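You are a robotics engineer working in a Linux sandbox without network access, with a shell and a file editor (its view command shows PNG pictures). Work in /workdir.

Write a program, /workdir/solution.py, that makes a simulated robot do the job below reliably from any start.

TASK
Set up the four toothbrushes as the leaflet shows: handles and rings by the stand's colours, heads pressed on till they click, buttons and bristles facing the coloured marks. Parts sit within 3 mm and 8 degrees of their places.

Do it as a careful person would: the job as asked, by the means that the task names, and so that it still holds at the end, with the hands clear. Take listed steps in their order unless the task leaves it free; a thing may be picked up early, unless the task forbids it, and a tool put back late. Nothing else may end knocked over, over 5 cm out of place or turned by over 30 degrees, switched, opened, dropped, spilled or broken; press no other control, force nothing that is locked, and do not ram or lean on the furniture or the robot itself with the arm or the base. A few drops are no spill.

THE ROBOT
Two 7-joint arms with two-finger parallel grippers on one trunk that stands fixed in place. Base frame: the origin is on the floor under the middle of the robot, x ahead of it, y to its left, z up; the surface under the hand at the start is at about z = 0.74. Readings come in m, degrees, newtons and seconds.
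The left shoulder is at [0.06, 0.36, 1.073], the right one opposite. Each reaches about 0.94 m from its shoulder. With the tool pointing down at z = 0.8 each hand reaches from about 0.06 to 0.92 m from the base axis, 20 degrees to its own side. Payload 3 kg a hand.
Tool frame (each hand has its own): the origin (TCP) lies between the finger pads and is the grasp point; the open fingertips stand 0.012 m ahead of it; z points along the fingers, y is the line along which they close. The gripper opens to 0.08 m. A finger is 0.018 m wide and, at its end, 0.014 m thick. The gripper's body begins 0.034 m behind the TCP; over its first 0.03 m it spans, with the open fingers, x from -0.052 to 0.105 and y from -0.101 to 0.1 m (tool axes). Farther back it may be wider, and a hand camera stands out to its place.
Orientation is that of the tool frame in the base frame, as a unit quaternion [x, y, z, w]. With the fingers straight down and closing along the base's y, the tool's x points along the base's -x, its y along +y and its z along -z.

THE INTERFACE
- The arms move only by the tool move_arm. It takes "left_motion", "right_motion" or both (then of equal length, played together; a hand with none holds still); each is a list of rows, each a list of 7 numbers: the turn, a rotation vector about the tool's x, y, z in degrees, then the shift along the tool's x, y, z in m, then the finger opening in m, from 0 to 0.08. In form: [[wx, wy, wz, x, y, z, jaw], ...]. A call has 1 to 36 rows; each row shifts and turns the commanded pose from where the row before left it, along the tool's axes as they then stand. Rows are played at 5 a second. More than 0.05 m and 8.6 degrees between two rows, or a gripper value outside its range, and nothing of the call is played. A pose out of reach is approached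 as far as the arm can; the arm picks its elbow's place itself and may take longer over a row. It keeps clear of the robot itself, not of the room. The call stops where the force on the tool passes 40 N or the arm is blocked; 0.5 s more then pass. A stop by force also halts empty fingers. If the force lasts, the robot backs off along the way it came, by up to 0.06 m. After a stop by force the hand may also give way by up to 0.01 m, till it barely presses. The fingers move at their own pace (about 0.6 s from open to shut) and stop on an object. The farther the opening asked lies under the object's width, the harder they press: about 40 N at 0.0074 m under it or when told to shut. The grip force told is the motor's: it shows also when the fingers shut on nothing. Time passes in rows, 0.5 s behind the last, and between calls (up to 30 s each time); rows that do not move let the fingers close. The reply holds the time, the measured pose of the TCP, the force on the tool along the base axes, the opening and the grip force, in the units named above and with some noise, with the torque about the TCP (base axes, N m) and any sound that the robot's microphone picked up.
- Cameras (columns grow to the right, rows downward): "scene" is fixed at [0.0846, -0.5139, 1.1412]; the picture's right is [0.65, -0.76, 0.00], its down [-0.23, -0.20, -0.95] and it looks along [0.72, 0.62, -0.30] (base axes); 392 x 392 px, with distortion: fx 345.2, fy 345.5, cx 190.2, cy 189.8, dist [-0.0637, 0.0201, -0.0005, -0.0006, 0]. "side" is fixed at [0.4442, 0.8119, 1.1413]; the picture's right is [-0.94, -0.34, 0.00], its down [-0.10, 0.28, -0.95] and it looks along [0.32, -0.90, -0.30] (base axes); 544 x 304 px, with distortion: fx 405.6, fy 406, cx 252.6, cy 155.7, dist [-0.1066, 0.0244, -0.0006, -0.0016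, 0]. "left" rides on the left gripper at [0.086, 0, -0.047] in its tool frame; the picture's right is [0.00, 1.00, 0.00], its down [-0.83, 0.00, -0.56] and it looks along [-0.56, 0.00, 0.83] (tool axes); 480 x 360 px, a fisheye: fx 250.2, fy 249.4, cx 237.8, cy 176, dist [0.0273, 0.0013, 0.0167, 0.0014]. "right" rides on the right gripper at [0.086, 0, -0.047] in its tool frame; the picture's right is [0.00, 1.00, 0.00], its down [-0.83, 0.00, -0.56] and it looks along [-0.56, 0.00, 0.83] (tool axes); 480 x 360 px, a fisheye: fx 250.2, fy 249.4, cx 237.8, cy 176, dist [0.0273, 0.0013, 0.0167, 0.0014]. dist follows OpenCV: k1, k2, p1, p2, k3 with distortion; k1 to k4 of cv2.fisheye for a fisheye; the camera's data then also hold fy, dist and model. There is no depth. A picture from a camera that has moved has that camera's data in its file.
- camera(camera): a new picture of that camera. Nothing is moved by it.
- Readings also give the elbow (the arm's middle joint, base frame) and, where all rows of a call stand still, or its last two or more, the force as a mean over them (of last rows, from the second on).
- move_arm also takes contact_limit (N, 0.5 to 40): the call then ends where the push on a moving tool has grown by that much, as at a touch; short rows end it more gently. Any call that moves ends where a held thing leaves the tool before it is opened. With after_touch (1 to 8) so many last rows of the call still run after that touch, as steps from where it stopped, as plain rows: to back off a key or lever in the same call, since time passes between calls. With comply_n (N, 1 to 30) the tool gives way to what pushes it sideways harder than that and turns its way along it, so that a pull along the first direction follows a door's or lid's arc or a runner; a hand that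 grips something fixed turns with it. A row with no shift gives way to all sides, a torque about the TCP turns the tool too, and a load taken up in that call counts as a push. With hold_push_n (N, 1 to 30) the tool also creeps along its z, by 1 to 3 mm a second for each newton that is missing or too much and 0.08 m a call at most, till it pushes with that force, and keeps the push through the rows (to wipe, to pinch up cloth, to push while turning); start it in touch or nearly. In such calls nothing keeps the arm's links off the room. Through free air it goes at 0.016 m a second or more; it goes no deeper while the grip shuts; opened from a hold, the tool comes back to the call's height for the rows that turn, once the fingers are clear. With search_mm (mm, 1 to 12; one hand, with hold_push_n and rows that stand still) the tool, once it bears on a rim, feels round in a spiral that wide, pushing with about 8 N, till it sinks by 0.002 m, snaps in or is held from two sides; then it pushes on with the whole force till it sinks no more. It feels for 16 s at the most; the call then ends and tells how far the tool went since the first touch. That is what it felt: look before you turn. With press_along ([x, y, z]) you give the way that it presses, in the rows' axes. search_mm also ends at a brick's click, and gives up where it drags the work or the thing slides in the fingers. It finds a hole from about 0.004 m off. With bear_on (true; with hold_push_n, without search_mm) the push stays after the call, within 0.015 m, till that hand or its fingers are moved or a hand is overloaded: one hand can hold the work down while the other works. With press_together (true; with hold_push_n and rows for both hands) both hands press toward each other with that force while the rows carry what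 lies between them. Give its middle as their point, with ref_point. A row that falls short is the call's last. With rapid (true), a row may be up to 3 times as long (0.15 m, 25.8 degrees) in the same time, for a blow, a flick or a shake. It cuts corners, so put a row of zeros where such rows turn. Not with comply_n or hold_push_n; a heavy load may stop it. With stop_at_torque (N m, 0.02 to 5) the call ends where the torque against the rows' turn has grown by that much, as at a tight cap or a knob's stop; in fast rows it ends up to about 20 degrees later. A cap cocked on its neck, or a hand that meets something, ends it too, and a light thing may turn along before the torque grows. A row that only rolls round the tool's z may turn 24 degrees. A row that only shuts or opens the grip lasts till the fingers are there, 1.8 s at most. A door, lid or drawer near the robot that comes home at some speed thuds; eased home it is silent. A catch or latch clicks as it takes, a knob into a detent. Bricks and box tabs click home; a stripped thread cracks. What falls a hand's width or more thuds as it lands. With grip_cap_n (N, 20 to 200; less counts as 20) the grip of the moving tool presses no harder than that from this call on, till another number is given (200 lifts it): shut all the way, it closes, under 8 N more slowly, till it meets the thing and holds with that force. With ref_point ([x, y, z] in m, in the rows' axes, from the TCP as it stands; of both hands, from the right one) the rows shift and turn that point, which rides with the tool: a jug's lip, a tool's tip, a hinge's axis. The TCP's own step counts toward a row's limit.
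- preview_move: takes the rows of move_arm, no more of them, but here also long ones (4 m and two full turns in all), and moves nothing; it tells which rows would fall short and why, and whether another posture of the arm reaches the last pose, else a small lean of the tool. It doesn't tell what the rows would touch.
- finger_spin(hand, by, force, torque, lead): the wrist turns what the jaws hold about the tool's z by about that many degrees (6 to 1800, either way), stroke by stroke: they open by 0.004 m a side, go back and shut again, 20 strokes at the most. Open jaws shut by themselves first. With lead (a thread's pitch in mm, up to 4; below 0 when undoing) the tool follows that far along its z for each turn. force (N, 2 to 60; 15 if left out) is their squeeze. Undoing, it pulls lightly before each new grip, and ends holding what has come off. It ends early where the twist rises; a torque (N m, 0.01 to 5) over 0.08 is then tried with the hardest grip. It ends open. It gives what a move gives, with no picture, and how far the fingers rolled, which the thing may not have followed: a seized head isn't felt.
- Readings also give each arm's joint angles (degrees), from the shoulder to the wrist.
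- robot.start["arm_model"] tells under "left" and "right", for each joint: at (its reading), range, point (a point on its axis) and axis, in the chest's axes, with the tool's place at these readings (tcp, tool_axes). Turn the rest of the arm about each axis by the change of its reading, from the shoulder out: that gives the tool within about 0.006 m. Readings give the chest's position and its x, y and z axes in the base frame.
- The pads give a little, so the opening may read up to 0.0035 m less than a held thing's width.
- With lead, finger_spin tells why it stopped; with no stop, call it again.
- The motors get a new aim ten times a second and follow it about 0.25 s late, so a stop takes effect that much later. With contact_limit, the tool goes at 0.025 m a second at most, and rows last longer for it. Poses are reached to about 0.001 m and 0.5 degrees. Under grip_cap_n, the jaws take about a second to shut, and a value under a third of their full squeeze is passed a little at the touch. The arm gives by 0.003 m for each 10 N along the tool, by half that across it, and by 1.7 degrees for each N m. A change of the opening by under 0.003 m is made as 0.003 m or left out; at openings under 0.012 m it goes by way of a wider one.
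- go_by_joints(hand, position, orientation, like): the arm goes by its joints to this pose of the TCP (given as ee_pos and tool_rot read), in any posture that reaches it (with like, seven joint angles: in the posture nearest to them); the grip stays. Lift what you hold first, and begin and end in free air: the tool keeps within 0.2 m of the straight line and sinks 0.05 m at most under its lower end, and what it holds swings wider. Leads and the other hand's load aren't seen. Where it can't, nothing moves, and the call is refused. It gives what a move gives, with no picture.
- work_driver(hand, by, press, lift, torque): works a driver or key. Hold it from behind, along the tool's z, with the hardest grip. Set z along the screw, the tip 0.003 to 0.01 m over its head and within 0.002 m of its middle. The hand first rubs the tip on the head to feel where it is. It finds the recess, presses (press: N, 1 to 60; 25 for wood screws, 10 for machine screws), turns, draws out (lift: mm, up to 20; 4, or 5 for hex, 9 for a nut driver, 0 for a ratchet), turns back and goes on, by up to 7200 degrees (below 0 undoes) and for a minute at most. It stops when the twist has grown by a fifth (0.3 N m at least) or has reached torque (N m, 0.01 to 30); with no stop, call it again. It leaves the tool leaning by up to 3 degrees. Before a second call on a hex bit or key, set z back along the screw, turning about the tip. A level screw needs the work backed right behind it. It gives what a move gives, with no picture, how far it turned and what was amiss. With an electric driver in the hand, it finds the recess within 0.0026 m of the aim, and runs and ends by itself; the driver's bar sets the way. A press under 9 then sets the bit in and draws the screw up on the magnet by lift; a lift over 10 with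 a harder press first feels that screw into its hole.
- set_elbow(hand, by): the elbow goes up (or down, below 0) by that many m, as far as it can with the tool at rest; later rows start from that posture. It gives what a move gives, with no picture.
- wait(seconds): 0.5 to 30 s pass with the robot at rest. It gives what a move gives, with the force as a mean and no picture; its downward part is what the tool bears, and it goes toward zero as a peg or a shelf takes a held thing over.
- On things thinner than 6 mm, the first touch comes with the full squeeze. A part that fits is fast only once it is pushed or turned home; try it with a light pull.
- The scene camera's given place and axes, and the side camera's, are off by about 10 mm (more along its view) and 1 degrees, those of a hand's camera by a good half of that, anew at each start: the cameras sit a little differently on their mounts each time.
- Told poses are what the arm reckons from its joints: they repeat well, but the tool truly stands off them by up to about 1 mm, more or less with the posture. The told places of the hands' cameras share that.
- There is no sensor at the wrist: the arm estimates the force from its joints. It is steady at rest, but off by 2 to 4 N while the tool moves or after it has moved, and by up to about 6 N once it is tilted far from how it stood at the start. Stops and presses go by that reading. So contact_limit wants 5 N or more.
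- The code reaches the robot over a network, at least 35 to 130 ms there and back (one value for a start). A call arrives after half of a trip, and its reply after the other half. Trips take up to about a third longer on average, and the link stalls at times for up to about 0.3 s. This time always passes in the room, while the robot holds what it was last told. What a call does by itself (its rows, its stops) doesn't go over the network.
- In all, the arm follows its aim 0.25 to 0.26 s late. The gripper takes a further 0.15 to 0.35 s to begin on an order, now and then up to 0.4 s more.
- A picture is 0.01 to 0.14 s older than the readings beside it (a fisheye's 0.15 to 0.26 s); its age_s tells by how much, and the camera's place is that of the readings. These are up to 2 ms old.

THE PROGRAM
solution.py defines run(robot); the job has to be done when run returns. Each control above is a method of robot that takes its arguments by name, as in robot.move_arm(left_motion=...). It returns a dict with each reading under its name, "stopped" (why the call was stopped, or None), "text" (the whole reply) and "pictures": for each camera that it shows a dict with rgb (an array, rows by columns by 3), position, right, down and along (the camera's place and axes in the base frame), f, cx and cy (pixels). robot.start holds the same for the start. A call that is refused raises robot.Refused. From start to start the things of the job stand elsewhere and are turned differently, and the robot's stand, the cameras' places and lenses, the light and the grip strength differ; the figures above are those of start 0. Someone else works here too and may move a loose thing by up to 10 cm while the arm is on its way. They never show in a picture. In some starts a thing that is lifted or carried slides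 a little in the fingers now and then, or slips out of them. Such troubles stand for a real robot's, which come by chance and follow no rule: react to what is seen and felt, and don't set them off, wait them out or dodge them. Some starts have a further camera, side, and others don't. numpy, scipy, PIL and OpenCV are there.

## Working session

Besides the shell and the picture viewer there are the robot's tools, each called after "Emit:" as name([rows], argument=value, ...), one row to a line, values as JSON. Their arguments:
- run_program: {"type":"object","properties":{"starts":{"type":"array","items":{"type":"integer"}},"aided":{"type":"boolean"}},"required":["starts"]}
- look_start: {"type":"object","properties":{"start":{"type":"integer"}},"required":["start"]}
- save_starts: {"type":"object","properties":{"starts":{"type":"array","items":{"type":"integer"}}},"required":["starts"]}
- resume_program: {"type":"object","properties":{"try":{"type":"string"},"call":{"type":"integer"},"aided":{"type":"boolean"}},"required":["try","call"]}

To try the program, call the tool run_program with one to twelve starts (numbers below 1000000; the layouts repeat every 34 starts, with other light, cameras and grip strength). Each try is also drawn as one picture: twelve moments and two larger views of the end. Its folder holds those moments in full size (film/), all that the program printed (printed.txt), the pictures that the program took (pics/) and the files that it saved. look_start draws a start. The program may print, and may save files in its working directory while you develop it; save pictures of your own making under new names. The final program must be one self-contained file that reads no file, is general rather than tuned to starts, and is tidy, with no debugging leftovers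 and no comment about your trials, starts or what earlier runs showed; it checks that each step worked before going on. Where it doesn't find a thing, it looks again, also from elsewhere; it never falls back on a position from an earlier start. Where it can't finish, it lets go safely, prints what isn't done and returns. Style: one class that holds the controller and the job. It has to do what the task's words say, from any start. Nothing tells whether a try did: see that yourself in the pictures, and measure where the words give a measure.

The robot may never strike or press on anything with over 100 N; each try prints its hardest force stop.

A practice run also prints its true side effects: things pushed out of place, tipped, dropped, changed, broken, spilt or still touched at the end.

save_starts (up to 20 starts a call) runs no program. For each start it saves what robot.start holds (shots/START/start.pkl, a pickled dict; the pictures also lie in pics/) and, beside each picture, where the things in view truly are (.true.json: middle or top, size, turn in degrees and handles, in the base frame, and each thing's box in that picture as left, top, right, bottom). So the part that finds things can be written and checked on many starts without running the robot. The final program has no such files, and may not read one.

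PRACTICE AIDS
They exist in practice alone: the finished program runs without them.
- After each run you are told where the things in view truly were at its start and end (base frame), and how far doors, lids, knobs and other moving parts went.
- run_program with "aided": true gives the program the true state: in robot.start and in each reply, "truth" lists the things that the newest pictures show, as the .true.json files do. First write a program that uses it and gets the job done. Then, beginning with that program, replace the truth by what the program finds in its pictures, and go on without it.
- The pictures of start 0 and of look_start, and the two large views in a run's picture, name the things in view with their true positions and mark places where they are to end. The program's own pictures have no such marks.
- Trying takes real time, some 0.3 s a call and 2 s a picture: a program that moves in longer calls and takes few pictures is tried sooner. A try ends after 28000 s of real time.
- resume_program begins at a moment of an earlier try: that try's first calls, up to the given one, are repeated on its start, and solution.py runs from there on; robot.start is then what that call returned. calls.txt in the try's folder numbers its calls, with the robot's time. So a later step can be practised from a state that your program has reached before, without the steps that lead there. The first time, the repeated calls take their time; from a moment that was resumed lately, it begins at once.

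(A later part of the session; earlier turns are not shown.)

Emit:
run_program(starts=[0,5,11], aided=true)

```text
start 0: the program ran to its end; ended at 142 s after 102 calls; force stops 0; side effects: none; picture: runs/008_start0/film.png
truly, at the start (base frame, m): blue toothbrush handle middle [0.681, 0.164, 0.828], turned -33.0 degrees; blue marker ring middle [0.695, -0.275, 0.768], turned -100.0 degrees; green toothbrush handle middle [0.697, 0.306, 0.828], turned -131.0 degrees; green marker ring middle [0.713, -0.177, 0.768], turned -100.0 degrees; pink toothbrush handle middle [0.753, 0.385, 0.828], turned -74.0 degrees; pink marker ring middle [0.686, -0.324, 0.768], turned -100.0 degrees; orange toothbrush handle middle [0.754, 0.312, 0.828], turned -130.0 degrees; orange marker ring middle [0.704, -0.226, 0.768], turned -100.0 degrees; brush head middle [0.767, -0.186, 0.79], turned -120.0 degrees; brush head middle [0.758, -0.236, 0.79], turned -85.0 degrees; brush head middle [0.749, -0.285, 0.79], turned -100.0 degrees; brush head middle [0.74, -0.335, 0.79], turned -70.0 degrees; brush head board middle [0.727, -0.255, 0.754], turned -100.0 degrees; toothbrush charging stand middle [0.778, 0.05, 0.755], turned -90.0 degrees
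truly, at the end (base frame, m): blue toothbrush handle middle [0.681, 0.164, 0.828], turned -33.0 degrees; blue marker ring middle [0.695, -0.275, 0.768], turned -100.0 degrees; green toothbrush handle middle [0.697, 0.306, 0.828], turned -131.0 degrees; green marker ring middle [0.713, -0.177, 0.768], turned -100.0 degrees; pink toothbrush handle middle [0.753, 0.385, 0.828], turned -74.0 degrees; pink marker ring middle [0.686, -0.324, 0.768], turned -100.0 degrees; orange toothbrush handle middle [0.754, 0.312, 0.828], turned -130.0 degrees; orange marker ring middle [0.704, -0.226, 0.768], turned -100.0 degrees; brush head middle [0.767, -0.186, 0.79], turned -120.0 degrees; brush head middle [0.758, -0.236, 0.79], turned -85.0 degrees; brush head middle [0.749, -0.285, 0.79], turned -100.0 degrees; brush head middle [0.74, -0.335, 0.79], turned -70.0 degrees; brush head board middle [0.727, -0.255, 0.754], turned -100.0 degrees
0, -205.0] e 0.4277 r 88.4 [0.6795, 0.0672, 0.9636] F [1.2, -1.0, 1.2] w 0.08 0.1 q [-102, -78, 93, 70, 76, 86, 18] 
jump like [-32.0, 87.0, 111.0, 108.0, -89.0, 103.0, -205.0] e 0.5162 r 91.3 [0.5702, -0.0259, 1.061] F [1.0, -0.5, -1.8] w 0.08 0.0 q [-77, -78, 75, 109, 78, 92, -29] 
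 r 96.6 [0.5997, -0.1994, 1.1507] F [0.1, -1.2, -1.7] w 0.08 0.0 q [-84, -39, 80, 104, 38, 85, -190] 
jump like [54.0, 14.0, -24.0, 113.0, -16.0, 11.0, -154.0] e 0.0000 r 101.1 [0.6729, 0.0124, 1.1176] F [-0.6, -1.7, -2.6] w 0.08 0.0 q [51, 14, -21, 112, -18, 11, -151] 
jump like [41.0, 33.0, -13.0, 96.0, -2.0, 17.0, -165.0] e 0.0001 r 103.5 [0.7336, 0.0336, 1.0026] F [-0.5, -2.2, -0.7] w 0.08 0.1 q [40, 33, -11, 96, -5, 18, -163] 
jump like [84.0, 49.0, -57.0, 98.0, 6.0, 22.0, -126.0] e 0.0000 r 106.6 [0.6918, 0.0649, 0.9901] F [-1.9, -2.6, -4.1] w 0.08 0.1 q [82, 48, -55, 98, 0, 22, -122] 
jump like [-7.0, 34.0, 36.0, 110.0, -9.0, -0.0, -199.0] e 0.0000 r 111.3 [0.7161, -0.0114, 0.9901] F [-1.6, -0.9, -0.3] w 0.08 0.0 q [-7, 34, 36, 110, -10, 0, -198] 
jump like [62.0, 32.0, -28.0, 126.0, 15.0, -29.0, -171.0] e 0.0206 r 115.2 [0.6408, 0.0002, 0.9693] F [-1.6, -0.7, -3.9] w 0.08 0.1 q [64, 33, -30, 126, 13, -32, -169] 
jump like [40.0, 33.0, -9.0, 93.0, -2.0, 30.0, -165.0] e 0.0000 r 118.5 [0.7083, 0.0467, 0.9873] F [-1.8, -1.2, -3.3] w 0.08 0.0 q [38, 33, -6, 93, -4, 30, -163] 
jump like [32.0, 23.0, -8.0, 116.0, -1.0, 2.0, -174.0] e 0.0000 r 121.0 [0.7137, -0.0729, 0.9972] F [-1.2, 0.5, -2.4] w 0.08 0.0 q [31, 23, -8, 116, 0, 1, -175] 
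jump like [33.0, 42.0, -5.0, 104.0, 2.0, -6.0, -177.0] e 0.0000 r 123.5 [0.7273, -0.0032, 0.8778] F [-0.5, -1.7, -3.1] w 0.08 0.1 q [33, 42, -6, 104, -3, -6, -172] 
jump like [31.0, 49.0, -3.0, 101.0, 2.0, -10.0, -177.0] e 0.0000 r 125.5 [0.732, -0.0116, 0.8282] F [-2.3, -2.9, -1.3] w 0.08 0.1 q [31, 49, -5, 101, -5, -10, -171] 
jump like [59.0, 39.0, -28.0, 117.0, 15.0, -8.0, -164.0] e 0.0000 r 128.2 [0.6731, -0.0302, 0.8775] F [-1.1, -2.0, -2.5] w 0.08 0.1 q [58, 39, -29, 117, 8, -9, -157] 
jump like [-9.0, -19.0, -2.0, 141.0, 5.0, 38.0, -195.0] e 0.0000 r 134.8 [0.5498, -0.4498, 1.1] F [-0.6, -0.2, -1.5] w 0.08 0.0 q [-9, -19, -2, 141, 5, 39, -194] 
 r 136.9 [0.55, -0.4496, 1.1001] F [-0.7, -1.0, -1.6] w 0.04 0.1 q [-8, -19, -2, 141, 5, 39, -194] 
 r 139.0 [0.55, -0.4496, 1.1] F [-0.8, -1.2, -1.7] w 0.017 0.0 q [-8, -19, -2, 141, 5, 39, -194] 
 r 141.1 [0.55, -0.4496, 1.1] F [-0.8, -1.2, -1.6] w 0.0 30.4 q [-8, -19, -2, 141, 5, 39, -194]

start 5: the program ran to its end; ended at 149 s after 102 calls; force stops 0; side effects: none; picture: runs/008_start5/film.png
truly, at the start (base frame, m): blue toothbrush handle middle [0.726, 0.299, 0.828], turned -70.0 degrees; blue marker ring middle [0.751, -0.303, 0.768], turned -57.0 degrees; green toothbrush handle middle [0.76, 0.364, 0.828], turned -140.0 degrees; green marker ring middle [0.697, -0.219, 0.768], turned -57.0 degrees; pink toothbrush handle middle [0.704, 0.424, 0.828], turned -43.0 degrees; pink marker ring middle [0.778, -0.345, 0.768], turned -57.0 degrees; orange toothbrush handle middle [0.737, 0.228, 0.828], turned -70.0 degrees; orange marker ring middle [0.724, -0.261, 0.768], turned -57.0 degrees; brush head middle [0.742, -0.189, 0.79], turned -77.0 degrees; brush head middle [0.77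, -0.232, 0.79], turned -42.0 degrees; brush head middle [0.797, -0.274, 0.79], turned -57.0 degrees; brush head middle [0.825, -0.316, 0.79], turned -27.0 degrees; brush head board middle [0.761, -0.267, 0.754], turned -57.0 degrees; toothbrush charging stand middle [0.778, 0.05, 0.755], turned -90.0 degrees
truly, at the end (base frame, m): blue toothbrush handle middle [0.726, 0.299, 0.828], turned -70.0 degrees; blue marker ring middle [0.751, -0.303, 0.768], turned -57.0 degrees; green toothbrush handle middle [0.76, 0.364, 0.828], turned -140.0 degrees; green marker ring middle [0.697, -0.219, 0.768], turned -57.0 degrees; pink toothbrush handle middle [0.704, 0.424, 0.828], turned -43.0 degrees; pink marker ring middle [0.778, -0.345, 0.768], turned -57.0 degrees; orange toothbrush handle middle [0.737, 0.228, 0.828], turned -70.0 degrees; orange marker ring middle [0.724, -0.261, 0.768], turned -57.0 degrees; brush head middle [0.742, -0.189, 0.79], turned -77.0 degrees; brush head middle [0.77, -0.232, 0.79], turned -42.0 degrees; brush head middle [0.797, -0.274, 0.79], turned -57.0 degrees; brush head middle [0.825, -0.316, 0.79], turned -27.0 degrees
 94.0, -205.0] e 0.4276 r 92.2 [0.6798, 0.0673, 0.9629] F [0.2, -0.6, -0.1] w 0.0801 0.0 q [-102, -77, 94, 70, 75, 86, 18] 
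jump like [-32.0, 87.0, 111.0, 108.0, -89.0, 103.0, -205.0] e 0.5160 r 95.3 [0.57, -0.0252, 1.0618] F [0.2, 0.2, 0.3] w 0.0801 0.0 q [-77, -78, 75, 109, 78, 91, -28] 
 r 100.8 [0.6007, -0.1991, 1.1496] F [1.1, 0.8, -1.2] w 0.0801 0.0 q [-84, -38, 81, 104, 38, 84, -191] 
jump like [54.0, 14.0, -24.0, 113.0, -16.0, 11.0, -154.0] e 0.0000 r 105.4 [0.6727, 0.012, 1.1176] F [-1.3, 0.0, 0.1] w 0.0801 0.1 q [50, 14, -21, 112, -19, 11, -151] 
jump like [42.0, 33.0, -13.0, 96.0, -2.0, 17.0, -165.0] e 0.0001 r 107.9 [0.7326, 0.0334, 1.0009] F [-1.3, 0.1, -0.2] w 0.0801 0.2 q [40, 33, -10, 96, -5, 17, -163] 
jump like [84.0, 49.0, -57.0, 98.0, 6.0, 22.0, -126.0] e 0.0000 r 111.2 [0.6922, 0.0657, 0.9903] F [0.6, 0.0, -1.4] w 0.0801 0.1 q [82, 48, -55, 98, 1, 22, -122] 
jump like [-6.0, 34.0, 36.0, 110.0, -9.0, -0.0, -199.0] e 0.0000 r 116.0 [0.7159, -0.0113, 0.9909] F [-1.1, 1.9, 0.7] w 0.0801 0.1 q [-7, 34, 36, 110, -10, 0, -198] 
jump like [62.0, 32.0, -28.0, 126.0, 15.0, -29.0, -171.0] e 0.0204 r 120.2 [0.6407, -0.0002, 0.9693] F [-0.3, 0.7, 0.3] w 0.0801 0.0 q [64, 33, -30, 126, 13, -32, -168] 
jump like [40.0, 33.0, -9.0, 93.0, -2.0, 30.0, -165.0] e 0.0000 r 123.6 [0.7083, 0.0468, 0.9867] F [-0.3, 1.2, 0.1] w 0.0801 0.0 q [38, 33, -6, 93, -4, 30, -163] 
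jump like [32.0, 23.0, -8.0, 116.0, -1.0, 2.0, -174.0] e 0.0000 r 127.1 [0.714, -0.0722, 0.9965] F [-0.3, 0.3, -0.3] w 0.0801 0.1 q [32, 23, -9, 116, 1, 2, -175] 
jump like [33.0, 42.0, -5.0, 104.0, 2.0, -6.0, -176.0] e 0.0000 r 130.3 [0.7279, -0.0034, 0.8781] F [-0.6, 0.7, 0.0] w 0.0801 0.0 q [32, 42, -5, 104, -3, -6, -172] 
jump like [31.0, 49.0, -3.0, 101.0, 2.0, -10.0, -177.0] e 0.0000 r 132.5 [0.7314, -0.0111, 0.8283] F [0.4, 0.8, 0.5] w 0.0801 0.0 q [30, 49, -4, 101, -4, -9, -172] 
jump like [59.0, 39.0, -28.0, 117.0, 15.0, -8.0, -164.0] e 0.0000 r 135.3 [0.6725, -0.0297, 0.8779] F [0.5, 0.1, 0.1] w 0.0801 0.0 q [58, 39, -29, 117, 8, -8, -158] 
jump like [-9.0, -19.0, -2.0, 141.0, 5.0, 38.0, -195.0] e 0.0000 r 141.6 [0.5499, -0.4503, 1.1] F [0.5, 0.6, -0.8] w 0.0801 0.1 q [-8, -19, -3, 141, 5, 38, -194] 
 r 142.8 [0.55, -0.4502, 1.1] F [0.5, 0.7, -0.8] w 0.04 0.0 q [-8, -19, -3, 141, 5, 38, -194] 
 r 145.4 [0.55, -0.4502, 1.1] F [0.4, 0.6, -0.8] w 0.0169 0.1 q [-8, -19, -3, 141, 5, 38, -194] 
 r 147.8 [0.55, -0.4502, 1.1] F [0.5, 0.6, -0.8] w 0.0 18.7 q [-8, -19, -3, 141, 5, 38, -194]

start 11: the program ran to its end; ended at 144 s after 102 calls; force stops 0; side effects: none; picture: runs/008_start11/film.png
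truly, at the start (base frame, m): blue toothbrush handle middle [0.724, 0.284, 0.828], turned -81.0 degrees; blue marker ring middle [0.615, -0.249, 0.768], turned -110.0 degrees; green toothbrush handle middle [0.797, 0.388, 0.828], turned -102.0 degrees; green marker ring middle [0.649, -0.155, 0.768], turned -110.0 degrees; pink toothbrush handle middle [0.606, 0.392, 0.828], turned -82.0 degrees; pink marker ring middle [0.598, -0.296, 0.768], turned -110.0 degrees; orange toothbrush handle middle [0.755, 0.221, 0.828], turned -121.0 degrees; orange marker ring middle [0.632, -0.202, 0.768], turned -110.0 degrees; brush head middle [0.701, -0.174, 0.79], turned -130.0 degrees; brush head middle [0.683, -0.221, 0.79], turned -95.0 degrees; brush head middle [0.666, -0.268, 0.79], turned -110.0 degrees; brush head middle [0.649, -0.316, 0.79], turned -80.0 degrees; brush head board middle [0.65, -0.235, 0.754], turned -110.0 degrees; toothbrush charging stand middle [0.778, 0.05, 0.755], turned -90.0 degrees
truly, at the end (base frame, m): blue toothbrush handle middle [0.724, 0.284, 0.828], turned -81.0 degrees; blue marker ring middle [0.615, -0.249, 0.768], turned -110.0 degrees; green toothbrush handle middle [0.797, 0.388, 0.828], turned -102.0 degrees; green marker ring middle [0.649, -0.155, 0.768], turned -110.0 degrees; pink toothbrush handle middle [0.606, 0.392, 0.828], turned -82.0 degrees; pink marker ring middle [0.598, -0.296, 0.768], turned -110.0 degrees; orange toothbrush handle middle [0.755, 0.221, 0.828], turned -121.0 degrees; orange marker ring middle [0.632, -0.202, 0.768], turned -110.0 degrees; brush head middle [0.701, -0.174, 0.79], turned -130.0 degrees; brush head middle [0.683, -0.221, 0.79], turned -95.0 degrees; brush head middle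 [0.666, -0.268, 0.79], turned -110.0 degrees; brush head middle [0.649, -0.316, 0.79], turned -80.0 degrees; brush head board middle [0.65, -0.235, 0.754], turned -110.0 degrees
[0.6796, 0.0671, 0.9629] F [0.2, -1.2, 1.8] w 0.0799 0.0 q [-102, -77, 94, 70, 74, 86, 18] 
jump like [-32.0, 87.0, 111.0, 108.0, -89.0, 103.0, -205.0] e 0.5160 r 90.9 [0.5702, -0.0256, 1.0614] F [-0.6, -1.1, 1.0] w 0.0799 0.0 q [-77, -78, 75, 109, 78, 91, -28] 
 r 96.2 [0.6005, -0.1999, 1.1494] F [-0.2, -1.6, 1.0] w 0.0799 0.1 q [-85, -39, 81, 104, 38, 85, -190] 
jump like [54.0, 14.0, -24.0, 113.0, -16.0, 11.0, -154.0] e 0.0000 r 100.8 [0.6726, 0.0118, 1.1178] F [-1.1, -0.9, 1.7] w 0.0799 0.0 q [50, 14, -20, 112, -19, 11, -151] 
jump like [41.0, 33.0, -13.0, 96.0, -2.0, 17.0, -165.0] e 0.0001 r 103.3 [0.7327, 0.0337, 1.0016] F [-0.5, -1.2, 1.9] w 0.0799 0.0 q [39, 32, -10, 96, -5, 18, -163] 
jump like [84.0, 49.0, -57.0, 98.0, 6.0, 22.0, -126.0] e 0.0000 r 106.6 [0.6917, 0.0649, 0.9904] F [-0.6, 1.4, 1.3] w 0.0799 0.0 q [82, 47, -55, 98, 0, 22, -122] 
jump like [-7.0, 34.0, 36.0, 110.0, -9.0, -0.0, -199.0] e 0.0000 r 111.4 [0.7161, -0.0116, 0.9904] F [-0.5, 0.4, 0.2] w 0.0799 0.0 q [-6, 34, 36, 110, -9, 0, -198] 
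jump like [62.0, 32.0, -28.0, 126.0, 15.0, -29.0, -171.0] e 0.0206 r 115.4 [0.6414, -0.0003, 0.9699] F [-0.4, -0.8, 1.3] w 0.0799 0.0 q [64, 33, -30, 126, 13, -32, -169] 
jump like [40.0, 33.0, -9.0, 93.0, -2.0, 30.0, -165.0] e 0.0000 r 118.8 [0.7083, 0.0466, 0.9871] F [-0.5, -0.7, 0.5] w 0.0799 0.0 q [38, 33, -6, 93, -4, 30, -164] 
jump like [32.0, 23.0, -8.0, 116.0, -1.0, 2.0, -174.0] e 0.0000 r 122.2 [0.714, -0.0732, 0.9968] F [-0.7, -0.7, 2.2] w 0.0799 0.1 q [32, 23, -8, 116, 0, 2, -175] 
jump like [33.0, 42.0, -5.0, 104.0, 2.0, -6.0, -177.0] e 0.0000 r 125.5 [0.7273, -0.0033, 0.8776] F [-0.3, 0.3, 1.8] w 0.0799 0.0 q [32, 42, -5, 104, -4, -6, -172] 
jump like [31.0, 49.0, -3.0, 101.0, 2.0, -10.0, -177.0] e 0.0000 r 127.6 [0.7323, -0.0108, 0.8283] F [-1.0, -0.2, 1.5] w 0.0799 0.0 q [31, 49, -4, 101, -5, -9, -171] 
jump like [59.0, 39.0, -28.0, 117.0, 15.0, -8.0, -164.0] e 0.0000 r 130.5 [0.6727, -0.0295, 0.8781] F [-0.1, 0.0, 1.0] w 0.0799 0.1 q [59, 39, -30, 117, 8, -8, -157] 
jump like [-9.0, -19.0, -2.0, 141.0, 5.0, 38.0, -195.0] e 0.0000 r 136.6 [0.5501, -0.4503, 1.1001] F [-0.3, -0.8, 0.6] w 0.0799 0.0 q [-8, -19, -3, 141, 5, 39, -194] 
 r 137.8 [0.5502, -0.4505, 1.1005] F [-0.5, -0.6, 0.7] w 0.04 0.0 q [-8, -19, -3, 141, 5, 39, -194] 
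 r 140.2 [0.5502, -0.4505, 1.1004] F [-0.4, -0.7, 0.6] w 0.0169 0.1 q [-8, -19, -3, 141, 5, 39, -194] 
 r 142.5 [0.5502, -0.4505, 1.1004] F [-0.3, -0.4, 0.9] w 0.0 31.9 q [-8, -19, -3, 141, 5, 39, -194]
```

```bash
cd /workdir; ls -la; cat base.py; cat kin.py; cat geo.py; cat lay.py; cat mont.py
```

```text
total 84
drwxr-xr-x  7 agent agent 4096 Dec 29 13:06 .
drwxr-xr-x 22 root  root  4096 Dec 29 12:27 ..
-rw-r--r--  1 agent agent 3079 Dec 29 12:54 base.py
-rw-r--r--  1 agent agent 1202 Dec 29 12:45 e1.py
-rw-r--r--  1 agent agent 1647 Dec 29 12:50 e2.py
-rw-r--r--  1 agent agent 1098 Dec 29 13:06 e3.py
-rw-r--r--  1 agent agent 1147 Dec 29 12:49 geo.py
-rw-r--r--  1 agent agent 1537 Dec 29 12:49 kin.py
-rw-r--r--  1 agent agent  305 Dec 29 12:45 lay.py
-rw-r--r--  1 agent agent  293 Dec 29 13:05 m0.pkl
-rw-r--r--  1 agent agent  790 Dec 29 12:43 mont.py
drwxr-xr-x  2 agent agent 4096 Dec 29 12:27 pics
drwxr-xr-x 10 agent agent 4096 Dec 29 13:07 runs
drwxr-xr-x 36 agent agent 4096 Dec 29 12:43 shots
-rw-r--r--  1 agent agent 5714 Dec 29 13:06 solution.py
drwxr-xr-x  3 agent agent 4096 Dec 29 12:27 start0
-rw-r--r--  1 agent agent 1868 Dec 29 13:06 t2.py
-rw-r--r--  1 agent agent 4406 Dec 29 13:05 t_cal.py
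drwxr-xr-x  2 agent agent 4096 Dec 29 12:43 v
import numpy as np, cv2, pickle, time
from scipy.spatial.transform import Rotation as Rot
def frame(az,tilt,flip=True):
    R=Rot.from_euler('ZY',[az,180-tilt],degrees=True).as_matrix()
    return R@np.diag([-1,-1,1.]) if flip else R
class C:
    def __init__(s,robot):
        s.r=robot; s.last=robot.start; s.jaw={'left':.08,'right':.08}; s.log=[]; s.arm={h:Arm(robot.start if 'arm_model' in robot.start else pickle.load(open('/workdir/shots/0/start.pkl','rb')),h) for h in s.jaw}
    def pose(s,h):
        return np.array(s.last[h+'_ee_pos']),Rot.from_quat(s.last[h+'_tool_rot']).as_matrix()
    def rows(s,h,wps,step=.03,turn=8):
        p,R=s.pose(h); rows=[]
        for q,Q in wps:
            q=np.array(q,float); Q=R if Q is None else Q
            w=Rot.from_matrix(R.T@Q).as_rotvec()
            n=int(max(1,np.ceil(np.linalg.norm(q-p)/step),np.ceil(np.degrees(np.linalg.norm(w))/turn)))
            d=(q-p)/n
            for i in range(n):
                rows.append([*np.degrees(w/n),*(R.T@d),s.jaw[h]])
                R=R@Rot.from_rotvec(w/n).as_matrix()
            p=q
        return [[float(v) for v in r] for r in rows]
    def play(s,h,rows,say=False,**k):
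        for i in range(0,len(rows),36):
            s.last=s.r.move_arm(**{h+'_motion':rows[i:i+36]},**k)
            if s.last['stopped']: break
        if say or s.last['stopped']: s.say(h)
        return s.last
    def say(s,h,tag=''):
        L=s.last
        extra=[l[:150] for l in L['text'].split('\n') if not l.startswith(('left_','right_','time_s','chest')) and 'joints allow' not in l]
        print(tag,h[0],L['time_s'],L[h+'_ee_pos'],'F',L[h+'_force'],'w',L[h+'_width'],L[h+'_grasp_force'],'q',[round(v) for v in L[h+'_joint angles']],extra or '')
    def go(s,h,p,R=None,step=.03,say=False,**k):
        L=s.play(h,s.rows(h,[(p,R)],step),say,**k)
        q,Q=s.pose(h)
        e=np.linalg.norm(q-p); a=0 if R is None else np.degrees(Rot.from_matrix(Q.T@R).magnitude())
        if e>.002 or a>1: print('  off',h,np.round(q-p,4),round(a,1),L[h+'_joint angles'])
        return L
    def flip(s,h):
        sg=1 if h=='left' else -1
        s.play(h,[[0,0,sg*22.5,0,0,0,s.jaw[h]]]*8,True)
    def grip(s,h,w,**k):
        s.jaw[h]=w
        return s.play(h,[[0,0,0,0,0,0,w]],True,**k)
    def snap(s,cam,tag=''):
        s.last=s.r.wait(seconds=.5)
        L=s.r.camera(camera=cam); s.log.append((tag,cam,{**s.last,**L})); return L
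    def tr(s,name,cam='scene'):
        for t in things(s.snap(cam,'truth'),name): print('   TRUE',t['name'],t['centre'],t['yaw'],t['tilt'],t['foot_top_z'])
    def jump(s,h,p,R,q0=None):
        q,e=s.arm[h].ik(np.array(p,float),R,q0)
        try: s.last=s.r.go_by_joints(hand=h,position=[float(v) for v in p],orientation=Rot.from_matrix(R).as_quat().tolist(),like=np.degrees(q).tolist())
        except s.r.Refused as x: print('refused',x)
        s.say(h,'jump like %s e %.4f'%(np.degrees(q).round(0).tolist(),e))
    def save(s):
        pickle.dump(s.log,open('log.pkl','wb'))
def things(L,name):
    return [t for t in L['truth'] if name in t['name']]
def skew(a): return np.array([[0,-a[2],a[1]],[a[2],0,-a[0]],[-a[1],a[0],0]])
class Arm:
    def __init__(s,start,h):
        m=start['arm_model'][h]; ch=np.array(start['chest position']); A=np.array(start['chest axes']).T
        s.at=np.radians(m['at']); s.lim=np.radians(m['range']); s.pt=np.array(m['point'])@A.T+ch; s.ax=np.array(m['axis'])@A.T
        s.ax/=np.linalg.norm(s.ax,axis=1)[:,None]
        s.tcp=A@m['tcp']+ch; s.R=A@np.array(m['tool_axes']).T; s.K=[skew(a) for a in s.ax]; s.K2=[k@k for k in s.K]; s.sg=-1 if h=='left' else 1
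    def fk(s,q):
        R=np.eye(3); t=np.zeros(3); P=np.zeros((7,3)); A=np.zeros((7,3))
        for i in range(7):
            P[i]=R@s.pt[i]+t; A[i]=R@s.ax[i]; d=q[i]-s.at[i]
            R=R@(np.eye(3)+np.sin(d)*s.K[i]+(1-np.cos(d))*s.K2[i]); t=P[i]-R@s.pt[i]
        return R@s.tcp+t,R@s.R,P,A
    def ik(s,p,R,q0=None,margin=4):
        if q0 is None:
            d=p-s.pt[0]; q0=np.radians([s.sg*np.degrees(np.arctan2(d[1],d[0])),35,0,90,0,35,-180])
        q=q0.copy(); lo=s.lim[:,0]+np.radians(margin); hi=s.lim[:,1]-np.radians(margin); lo[3]=np.radians(28)
        for it in range(80):
            x,Q,P,A=s.fk(q); e=np.r_[p-x,.3*Rot.from_matrix(R@Q.T).as_rotvec()]
            if np.linalg.norm(e)<1e-4 and it>8: break
            J=np.r_[np.cross(A,x-P).T,.3*A.T]; Ji=J.T@np.linalg.inv(J@J.T+1e-4*np.eye(6))
            g=(q0-q)*np.array([0,0,.2,0,.2,0,.2])*(it<15)
            dq=Ji@e+g-Ji@(J@g); q=np.clip(q+dq*min(1,.3/np.abs(dq).max()),lo,hi)
        return q,np.linalg.norm(e)
import numpy as np, cv2
from scipy.spatial.transform import Rotation as Rot
def proj(p,X):
    A=np.array([p['right'],p['down'],p['along']]); c=(np.asarray(X,float)-p['position'])@A.T
    r=np.hypot(c[...,0],c[...,1])+1e-12; th=np.arctan2(r,c[...,2]); k=p['dist']; t2=th*th
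    d=th*(1+t2*(k[0]+t2*(k[1]+t2*(k[2]+t2*k[3]))))
    return np.stack([p['cx']+p['f']*d*c[...,0]/r,p['cy']+p['fy']*d*c[...,1]/r],-1)
def ray(p,uv):
    uv=np.asarray(uv,float); x=(uv[...,0]-p['cx'])/p['f']; y=(uv[...,1]-p['cy'])/p['fy']; d=np.hypot(x,y)+1e-12; th=d.copy(); k=p['dist']
    for i in range(12):
        t2=th*th; th=d/(1+t2*(k[0]+t2*(k[1]+t2*(k[2]+t2*k[3]))))
    c=np.stack([np.sin(th)*x/d,np.sin(th)*y/d,np.cos(th)],-1)
    return c@np.array([p['right'],p['down'],p['along']])
def onz(p,uv,z):
    r=ray(p,uv); return p['position']+r*((z-p['position'][2])/r[...,2])[...,None]
def warp(p,X):
    uv=proj(p,X).astype(np.float32); return cv2.remap(p['rgb'],uv[...,0],uv[...,1],cv2.INTER_CUBIC)
def top(p,c,z,w,h,res):
    yy,xx=np.meshgrid(c[1]-np.arange(-w/2,w/2,res),c[0]-np.arange(-h/2,h/2,res))
    return warp(p,np.stack([xx,yy,np.full_like(xx,z)],-1))
import json,glob,pickle,numpy as np
def truth(s):
    T={}
    for f in glob.glob(f'shots/{s}/pics/*.true.json'):
        for t in json.load(open(f))['things']:
            T[(t['name'],tuple(t['centre']))]=t
    return list(T.values())
def start(s): return pickle.load(open(f'shots/{s}/start.pkl','rb'))
import cv2,sys,numpy as np
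def mont(files,cols,out,scale=1,labels=None):
    ims=[cv2.imread(f) if isinstance(f,str) else f for f in files]
    ims=[cv2.resize(i,None,fx=scale,fy=scale,interpolation=cv2.INTER_CUBIC) if scale!=1 else i.copy() for i in ims]
    h=max(i.shape[0] for i in ims);w=max(i.shape[1] for i in ims)
    rows=(len(ims)+cols-1)//cols
    M=np.zeros((rows*h,cols*w,3),np.uint8)
    for k,i in enumerate(ims):
        l=labels[k] if labels else (files[k][-28:] if isinstance(files[k],str) else '')
        cv2.putText(i,str(l),(3,14),cv2.FONT_HERSHEY_SIMPLEX,0.45,(0,255,255),1)
        M[k//cols*h:k//cols*h+i.shape[0],k%cols*w:k%cols*w+i.shape[1]]=i
    cv2.imwrite(out,M)
if __name__=='__main__':
    mont(sys.argv[4:],int(sys.argv[2]),sys.argv[1],float(sys.argv[3]))
```

```bash
cd /workdir; cat t_cal.py; echo ------; cat t2.py; echo ------; cat e3.py
```

```text
import pickle,cv2,numpy as np
from types import SimpleNamespace as NS
from scipy.spatial.transform import Rotation as Rot
from scipy.optimize import least_squares
from geo import *
CAMR=np.array([[0,1,0],[-.827,0,-.562],[-.562,0,.827]]); CAMR/=np.linalg.norm(CAMR,axis=1)[:,None]
def mkview(l,c):
    p=dict(l['pictures'][c]); A=np.array([p['right'],p['down'],p['along']]); U,_,Vt=np.linalg.svd(A); A=U@Vt
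    R=A.T@CAMR; p['A0']=A; p['p0']=np.array(l[c+'_ee_pos'])+R@[.086,0,-.047]; p['R']=R; p['tcp']=np.array(l[c+'_ee_pos']); p['w']=l[c+'_width']; p['hand']=c
    p['img']=cv2.GaussianBlur(p['rgb'].astype(np.float32),(0,0),.6); return p
def cam(p,m):
    q=dict(p); A=Rot.from_rotvec(m[:3]).as_matrix()@p['A0']; q['right'],q['down'],q['along']=A; q['position']=p['p0']+p['R']@m[3:]; return q
def find(p,X,T,reach):
    uv=proj(p,X); t=proj(p,X+1e-4*T)-uv; t/=np.linalg.norm(t,axis=1)[:,None]; n=np.c_[t[:,1],-t[:,0]]
    s=np.arange(-reach-1,reach+1.01,.5)
    P=(uv[:,None]+s[None,:,None]*n[:,None]).astype(np.float32)
    v=cv2.remap(p['img'],P[...,0],P[...,1],cv2.INTER_CUBIC)
    g=np.linalg.norm(v[:,2:]-v[:,:-2],axis=2); s=s[1:-1]
    k=np.argmax((g*np.exp(-.5*(s/reach)**2))[:,1:-1],1)+1; i=np.arange(len(k)); a,b,c=g[i,k-1],g[i,k],g[i,k+1]
    d=s[k]+.5*np.clip(.5*(a-c)/np.minimum(a-2*b+c,-1e-6),-1,1)
    ok=(b>8)&(uv[:,0]>8)&(uv[:,0]<472)&(uv[:,1]>8)&(uv[:,1]<330)
    return uv+d[:,None]*n,n,ok
def stand(g):
    sp,mx,mw,md,L,D=g; X=[];T=[];K=[]
    for k in range(4):
        y=(k-1.5)*sp
        for s in(-1,1):
            for u in np.linspace(-.8,.8,9): X.append([mx+s*md/2,y+u*mw/2,0]);T.append([0,1,0]);K.append(0)
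            for u in np.linspace(-.6,.6,4): X.append([mx+u*md/2,y+s*mw/2,0]);T.append([1,0,0]);K.append(0)
    for u in np.linspace(-.85,.85,30): X.append([D/2,u*L/2,0]);T.append([0,1,0]);K.append(1)
    for s in (-1,1):
        for u in np.linspace(-.55,.55,8): X.append([u*D/2,s*L/2,0]);T.append([1,0,0]);K.append(2+(s>0))
    return np.array(X),np.array(T,float),np.array(K)
def classes(p):
    r,g,b=np.moveaxis(p['img']+4,2,0); u=np.log(r/g); v=np.log(b/g)
    return {'blue':(v>.45)&(u<0),'green':(u<-.35)&(v<-.3),'pink':(u>.55)&(v>.1),'orange':(u>.6)&(v<-.5)}
if __name__=='__main__':
    L=pickle.load(open('runs/004_start0/log.pkl','rb'))
    V=[mkview(l,c) for t,c,l in L if t=='cal']+[mkview(L[i][2],L[i][1]) for i in (4,5,7)]
    L=pickle.load(open('runs/003_start0/log.pkl','rb'))
    g=np.array([.058,-.0227,.03,.015,.244,.076]); S=np.array([.778,.05,.77])
    M={'left':np.zeros(6),'right':np.zeros(6)}
    # coarse: mark centroids
    obs=[]
    for p in V:
        C=classes(p)
        for k,c in enumerate(['orange','pink','green','blue']):
            X=S+[g[1],(k-1.5)*g[0],0]; uv=proj(cam(p,np.zeros(6)),X)
            n,lab,st,ce=cv2.connectedComponentsWithStats(C[c].astype(np.uint8)); ce=ce[1:][st[1:,4]>50]
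            if len(ce):
                j=np.argmin(np.linalg.norm(ce-uv,axis=1))
                if np.linalg.norm(ce[j]-uv)<18: obs.append((p,X,ce[j]))
    r=least_squares(lambda x:np.r_[np.concatenate([proj(cam(p,x[:6] if p['hand']=='left' else x[6:]),X)-u for p,X,u in obs]),x/.01],np.zeros(12),loss='soft_l1')
    x=np.r_[r.x,g,np.zeros(3),np.zeros(6*len(V))]; print(r.x.round(4))
    for free in (0,1):
      for it in range(4):
        def cm(x,i): 
            p=V[i]; return cam(p,(x[:6] if p['hand']=='left' else x[6:12])+x[21+6*i:27+6*i])
        def pts(x):
            X,T,K=stand(x[12:18]); R=Rot.from_euler('z',x[20]).as_matrix(); return X@R.T+S+[x[18],x[19],0],T@R.T,K
        X,T,K=pts(x);E=[]
        for i in range(len(V)):
            p=cm(x,i); u,n,ok=find(p,X,T,3 if it<2 else 2); cp=p['position']-S
            ok&=(K==0)|((K==1)&(cp[0]<.038))|((K==2)&(cp[1]>-.122))|((K==3)&(cp[1]<.122)); E.append((u,n,ok))
        def res(x):
            X,T,K=pts(x)
            return np.concatenate([(((proj(cm(x,i),X)-u)*n).sum(1))[ok]/.3 for i,(u,n,ok) in enumerate(E)]+[x[:12]/.01,x[18:21]/(.1 if free else 1e-6),x[21:]/np.tile([.001]*3+[.0004]*3,len(V))*3])
        r=least_squares(res,x,loss='cauchy',x_scale=.001,max_nfev=8); x=r.x
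      print('free',free,'med res',np.median(np.abs(r.fun))*.3); print(' L',x[:6].round(4),'\n R',x[6:12].round(4),'\n g',x[12:18].round(5),x[18:21].round(5)); print((x[21:].reshape(-1,6)*1000).round(1))
      if not free: pickle.dump({'left':x[:6],'right':x[6:12]},open('m0.pkl','wb'))
------
from t_cal import *
from mont import mont
M=pickle.load(open('m0.pkl','rb'))
g=np.array([.058,-.022,.0296,.0146,.2432,.076]); S=np.array([.778,.05,.77]); X,T,K=stand(g); X=X+S
L4=pickle.load(open('runs/004_start0/log.pkl','rb'));L3=pickle.load(open('runs/003_start0/log.pkl','rb'));L5=pickle.load(open('runs/005_start0/log.pkl','rb'))
ims=[]
for nm,L,idx in (('4',L4,(4,5,6,7,8,9,10,13,14,15,16,17,18)),('5',L5,(0,3,4,10))):
  for i in idx:
    p=mkview(L[i][2],L[i][1]); x=np.zeros(3); m=M[p['hand']]
    for it in range(4):
        q=cam(p,m+np.r_[x,0,0,0]); u,n,ok=find(q,X,T,4 if it<2 else 2); cp=q['position']-S
        ok&=(K==0)|((K==1)&(cp[0]<.038))|((K==2)&(cp[1]>-.122))|((K==3)&(cp[1]<.122))
        r=least_squares(lambda x:(((proj(cam(p,m+np.r_[x,0,0,0]),X)-u)*n).sum(1))[ok]/.3,x,loss='cauchy',x_scale=.001); x=r.x
    print(nm,i,(x*1000).round(1),np.median(np.abs(r.fun)*.3).round(2),L[i][2]['pictures'][L[i][1]]['age_s'],p['tcp'])
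def side(p,c,z0,z1,res=.0001,w=.04):
    d=np.array([*c,0])-p['position']; d[2]=0; d/=np.linalg.norm(d); e=np.array([d[1],-d[0],0])
    a,z=np.meshgrid(np.arange(-w/2,w/2,res),np.arange(z1,z0,-res))
    im=warp(p,np.array([*c,0])+a[...,None]*e+z[...,None]*[0,0,1])[...,::-1].copy()
    for k in range(0,im.shape[0],50): cv2.line(im,(0,k),(12 if k%100 else 25,k),(0,255,255))
    for k in range(0,im.shape[1],50): cv2.line(im,(k,0),(k,10),(0,255,255))
    return im
def cv(L,i): p=mkview(L[i][2],L[i][1]); return cam(p,M[p['hand']])
ims=[side(cv(L5,12),(.7857,.1363),.848,.928),side(cv(L4,18),(.7857,.1363),.848,.928),side(cv(L4,17),(.7857,.1363),.848,.928)]
p=L3[3][2]['pictures']['right']; A=np.array([p['right'],p['down'],p['along']]); R=A.T@CAMR
q=cam(dict(p,A0=A,p0=p['position'],R=R),M['right'])
ims+=[side(q,(.7513,-.2852),.754,.834),side(cv(L5,7),(.7693,-.1867),.754,.834)]
mont(ims,5,'v/a.png',1,labels=range(9))
------
def run(robot):
    c=C(robot); V=np.array
    S=V(things(robot.start,'stand')[0]['centre'])
    c.go('left',[.5,.4,1.15]);c.go('right',[.5,-.4,1.15])
    for h,s in(('left',1),('right',-1)):
        def look(d,a,t,f,off=(0,0)):
            R=frame(a,t,f); al=R@[-.562,0,.827]; cam=S+[off[0],off[1],.015]-al*d; p=cam-R@[.086,0,-.047]
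            if p[2]<.97 and h=='left': cam=cam-al*((.97-p[2])/-al[2]); p=cam-R@[.086,0,-.047]
            c.jump(h,p,R); c.snap(h,'cal')
        look(.36,-20*s,0,False);look(.3,-50*s,0,False);look(.3,10*s,5,False);look(.45,-20*s,10,False)
        c.go(h,[.6,.2*s,1.15],frame(0,0,False));c.flip(h)
        look(.45,-20*s,45,True);look(.32,-20*s,35,True);look(.32,10*s,45,True);look(.32,-45*s,45,True);look(.33,-20*s,60,True);look(.3,-20*s,25,True,(-.06,0));look(.32,-20*s,40,True,(0,.1*s))
        if h=='right':
            look(.2,25,40,True,(0,-.03));look(.15,25,40,True,(0,-.04));look(.2,10,40,True,(-.05,-.07));c.go(h,c.pose(h)[0]+[0,0,.15])
        c.jump(h,[.55,.45*s,1.1],frame(0,20))
        for w in (.04,.017,0): c.grip(h,w);c.snap(h,'jaw')
    c.save()
```

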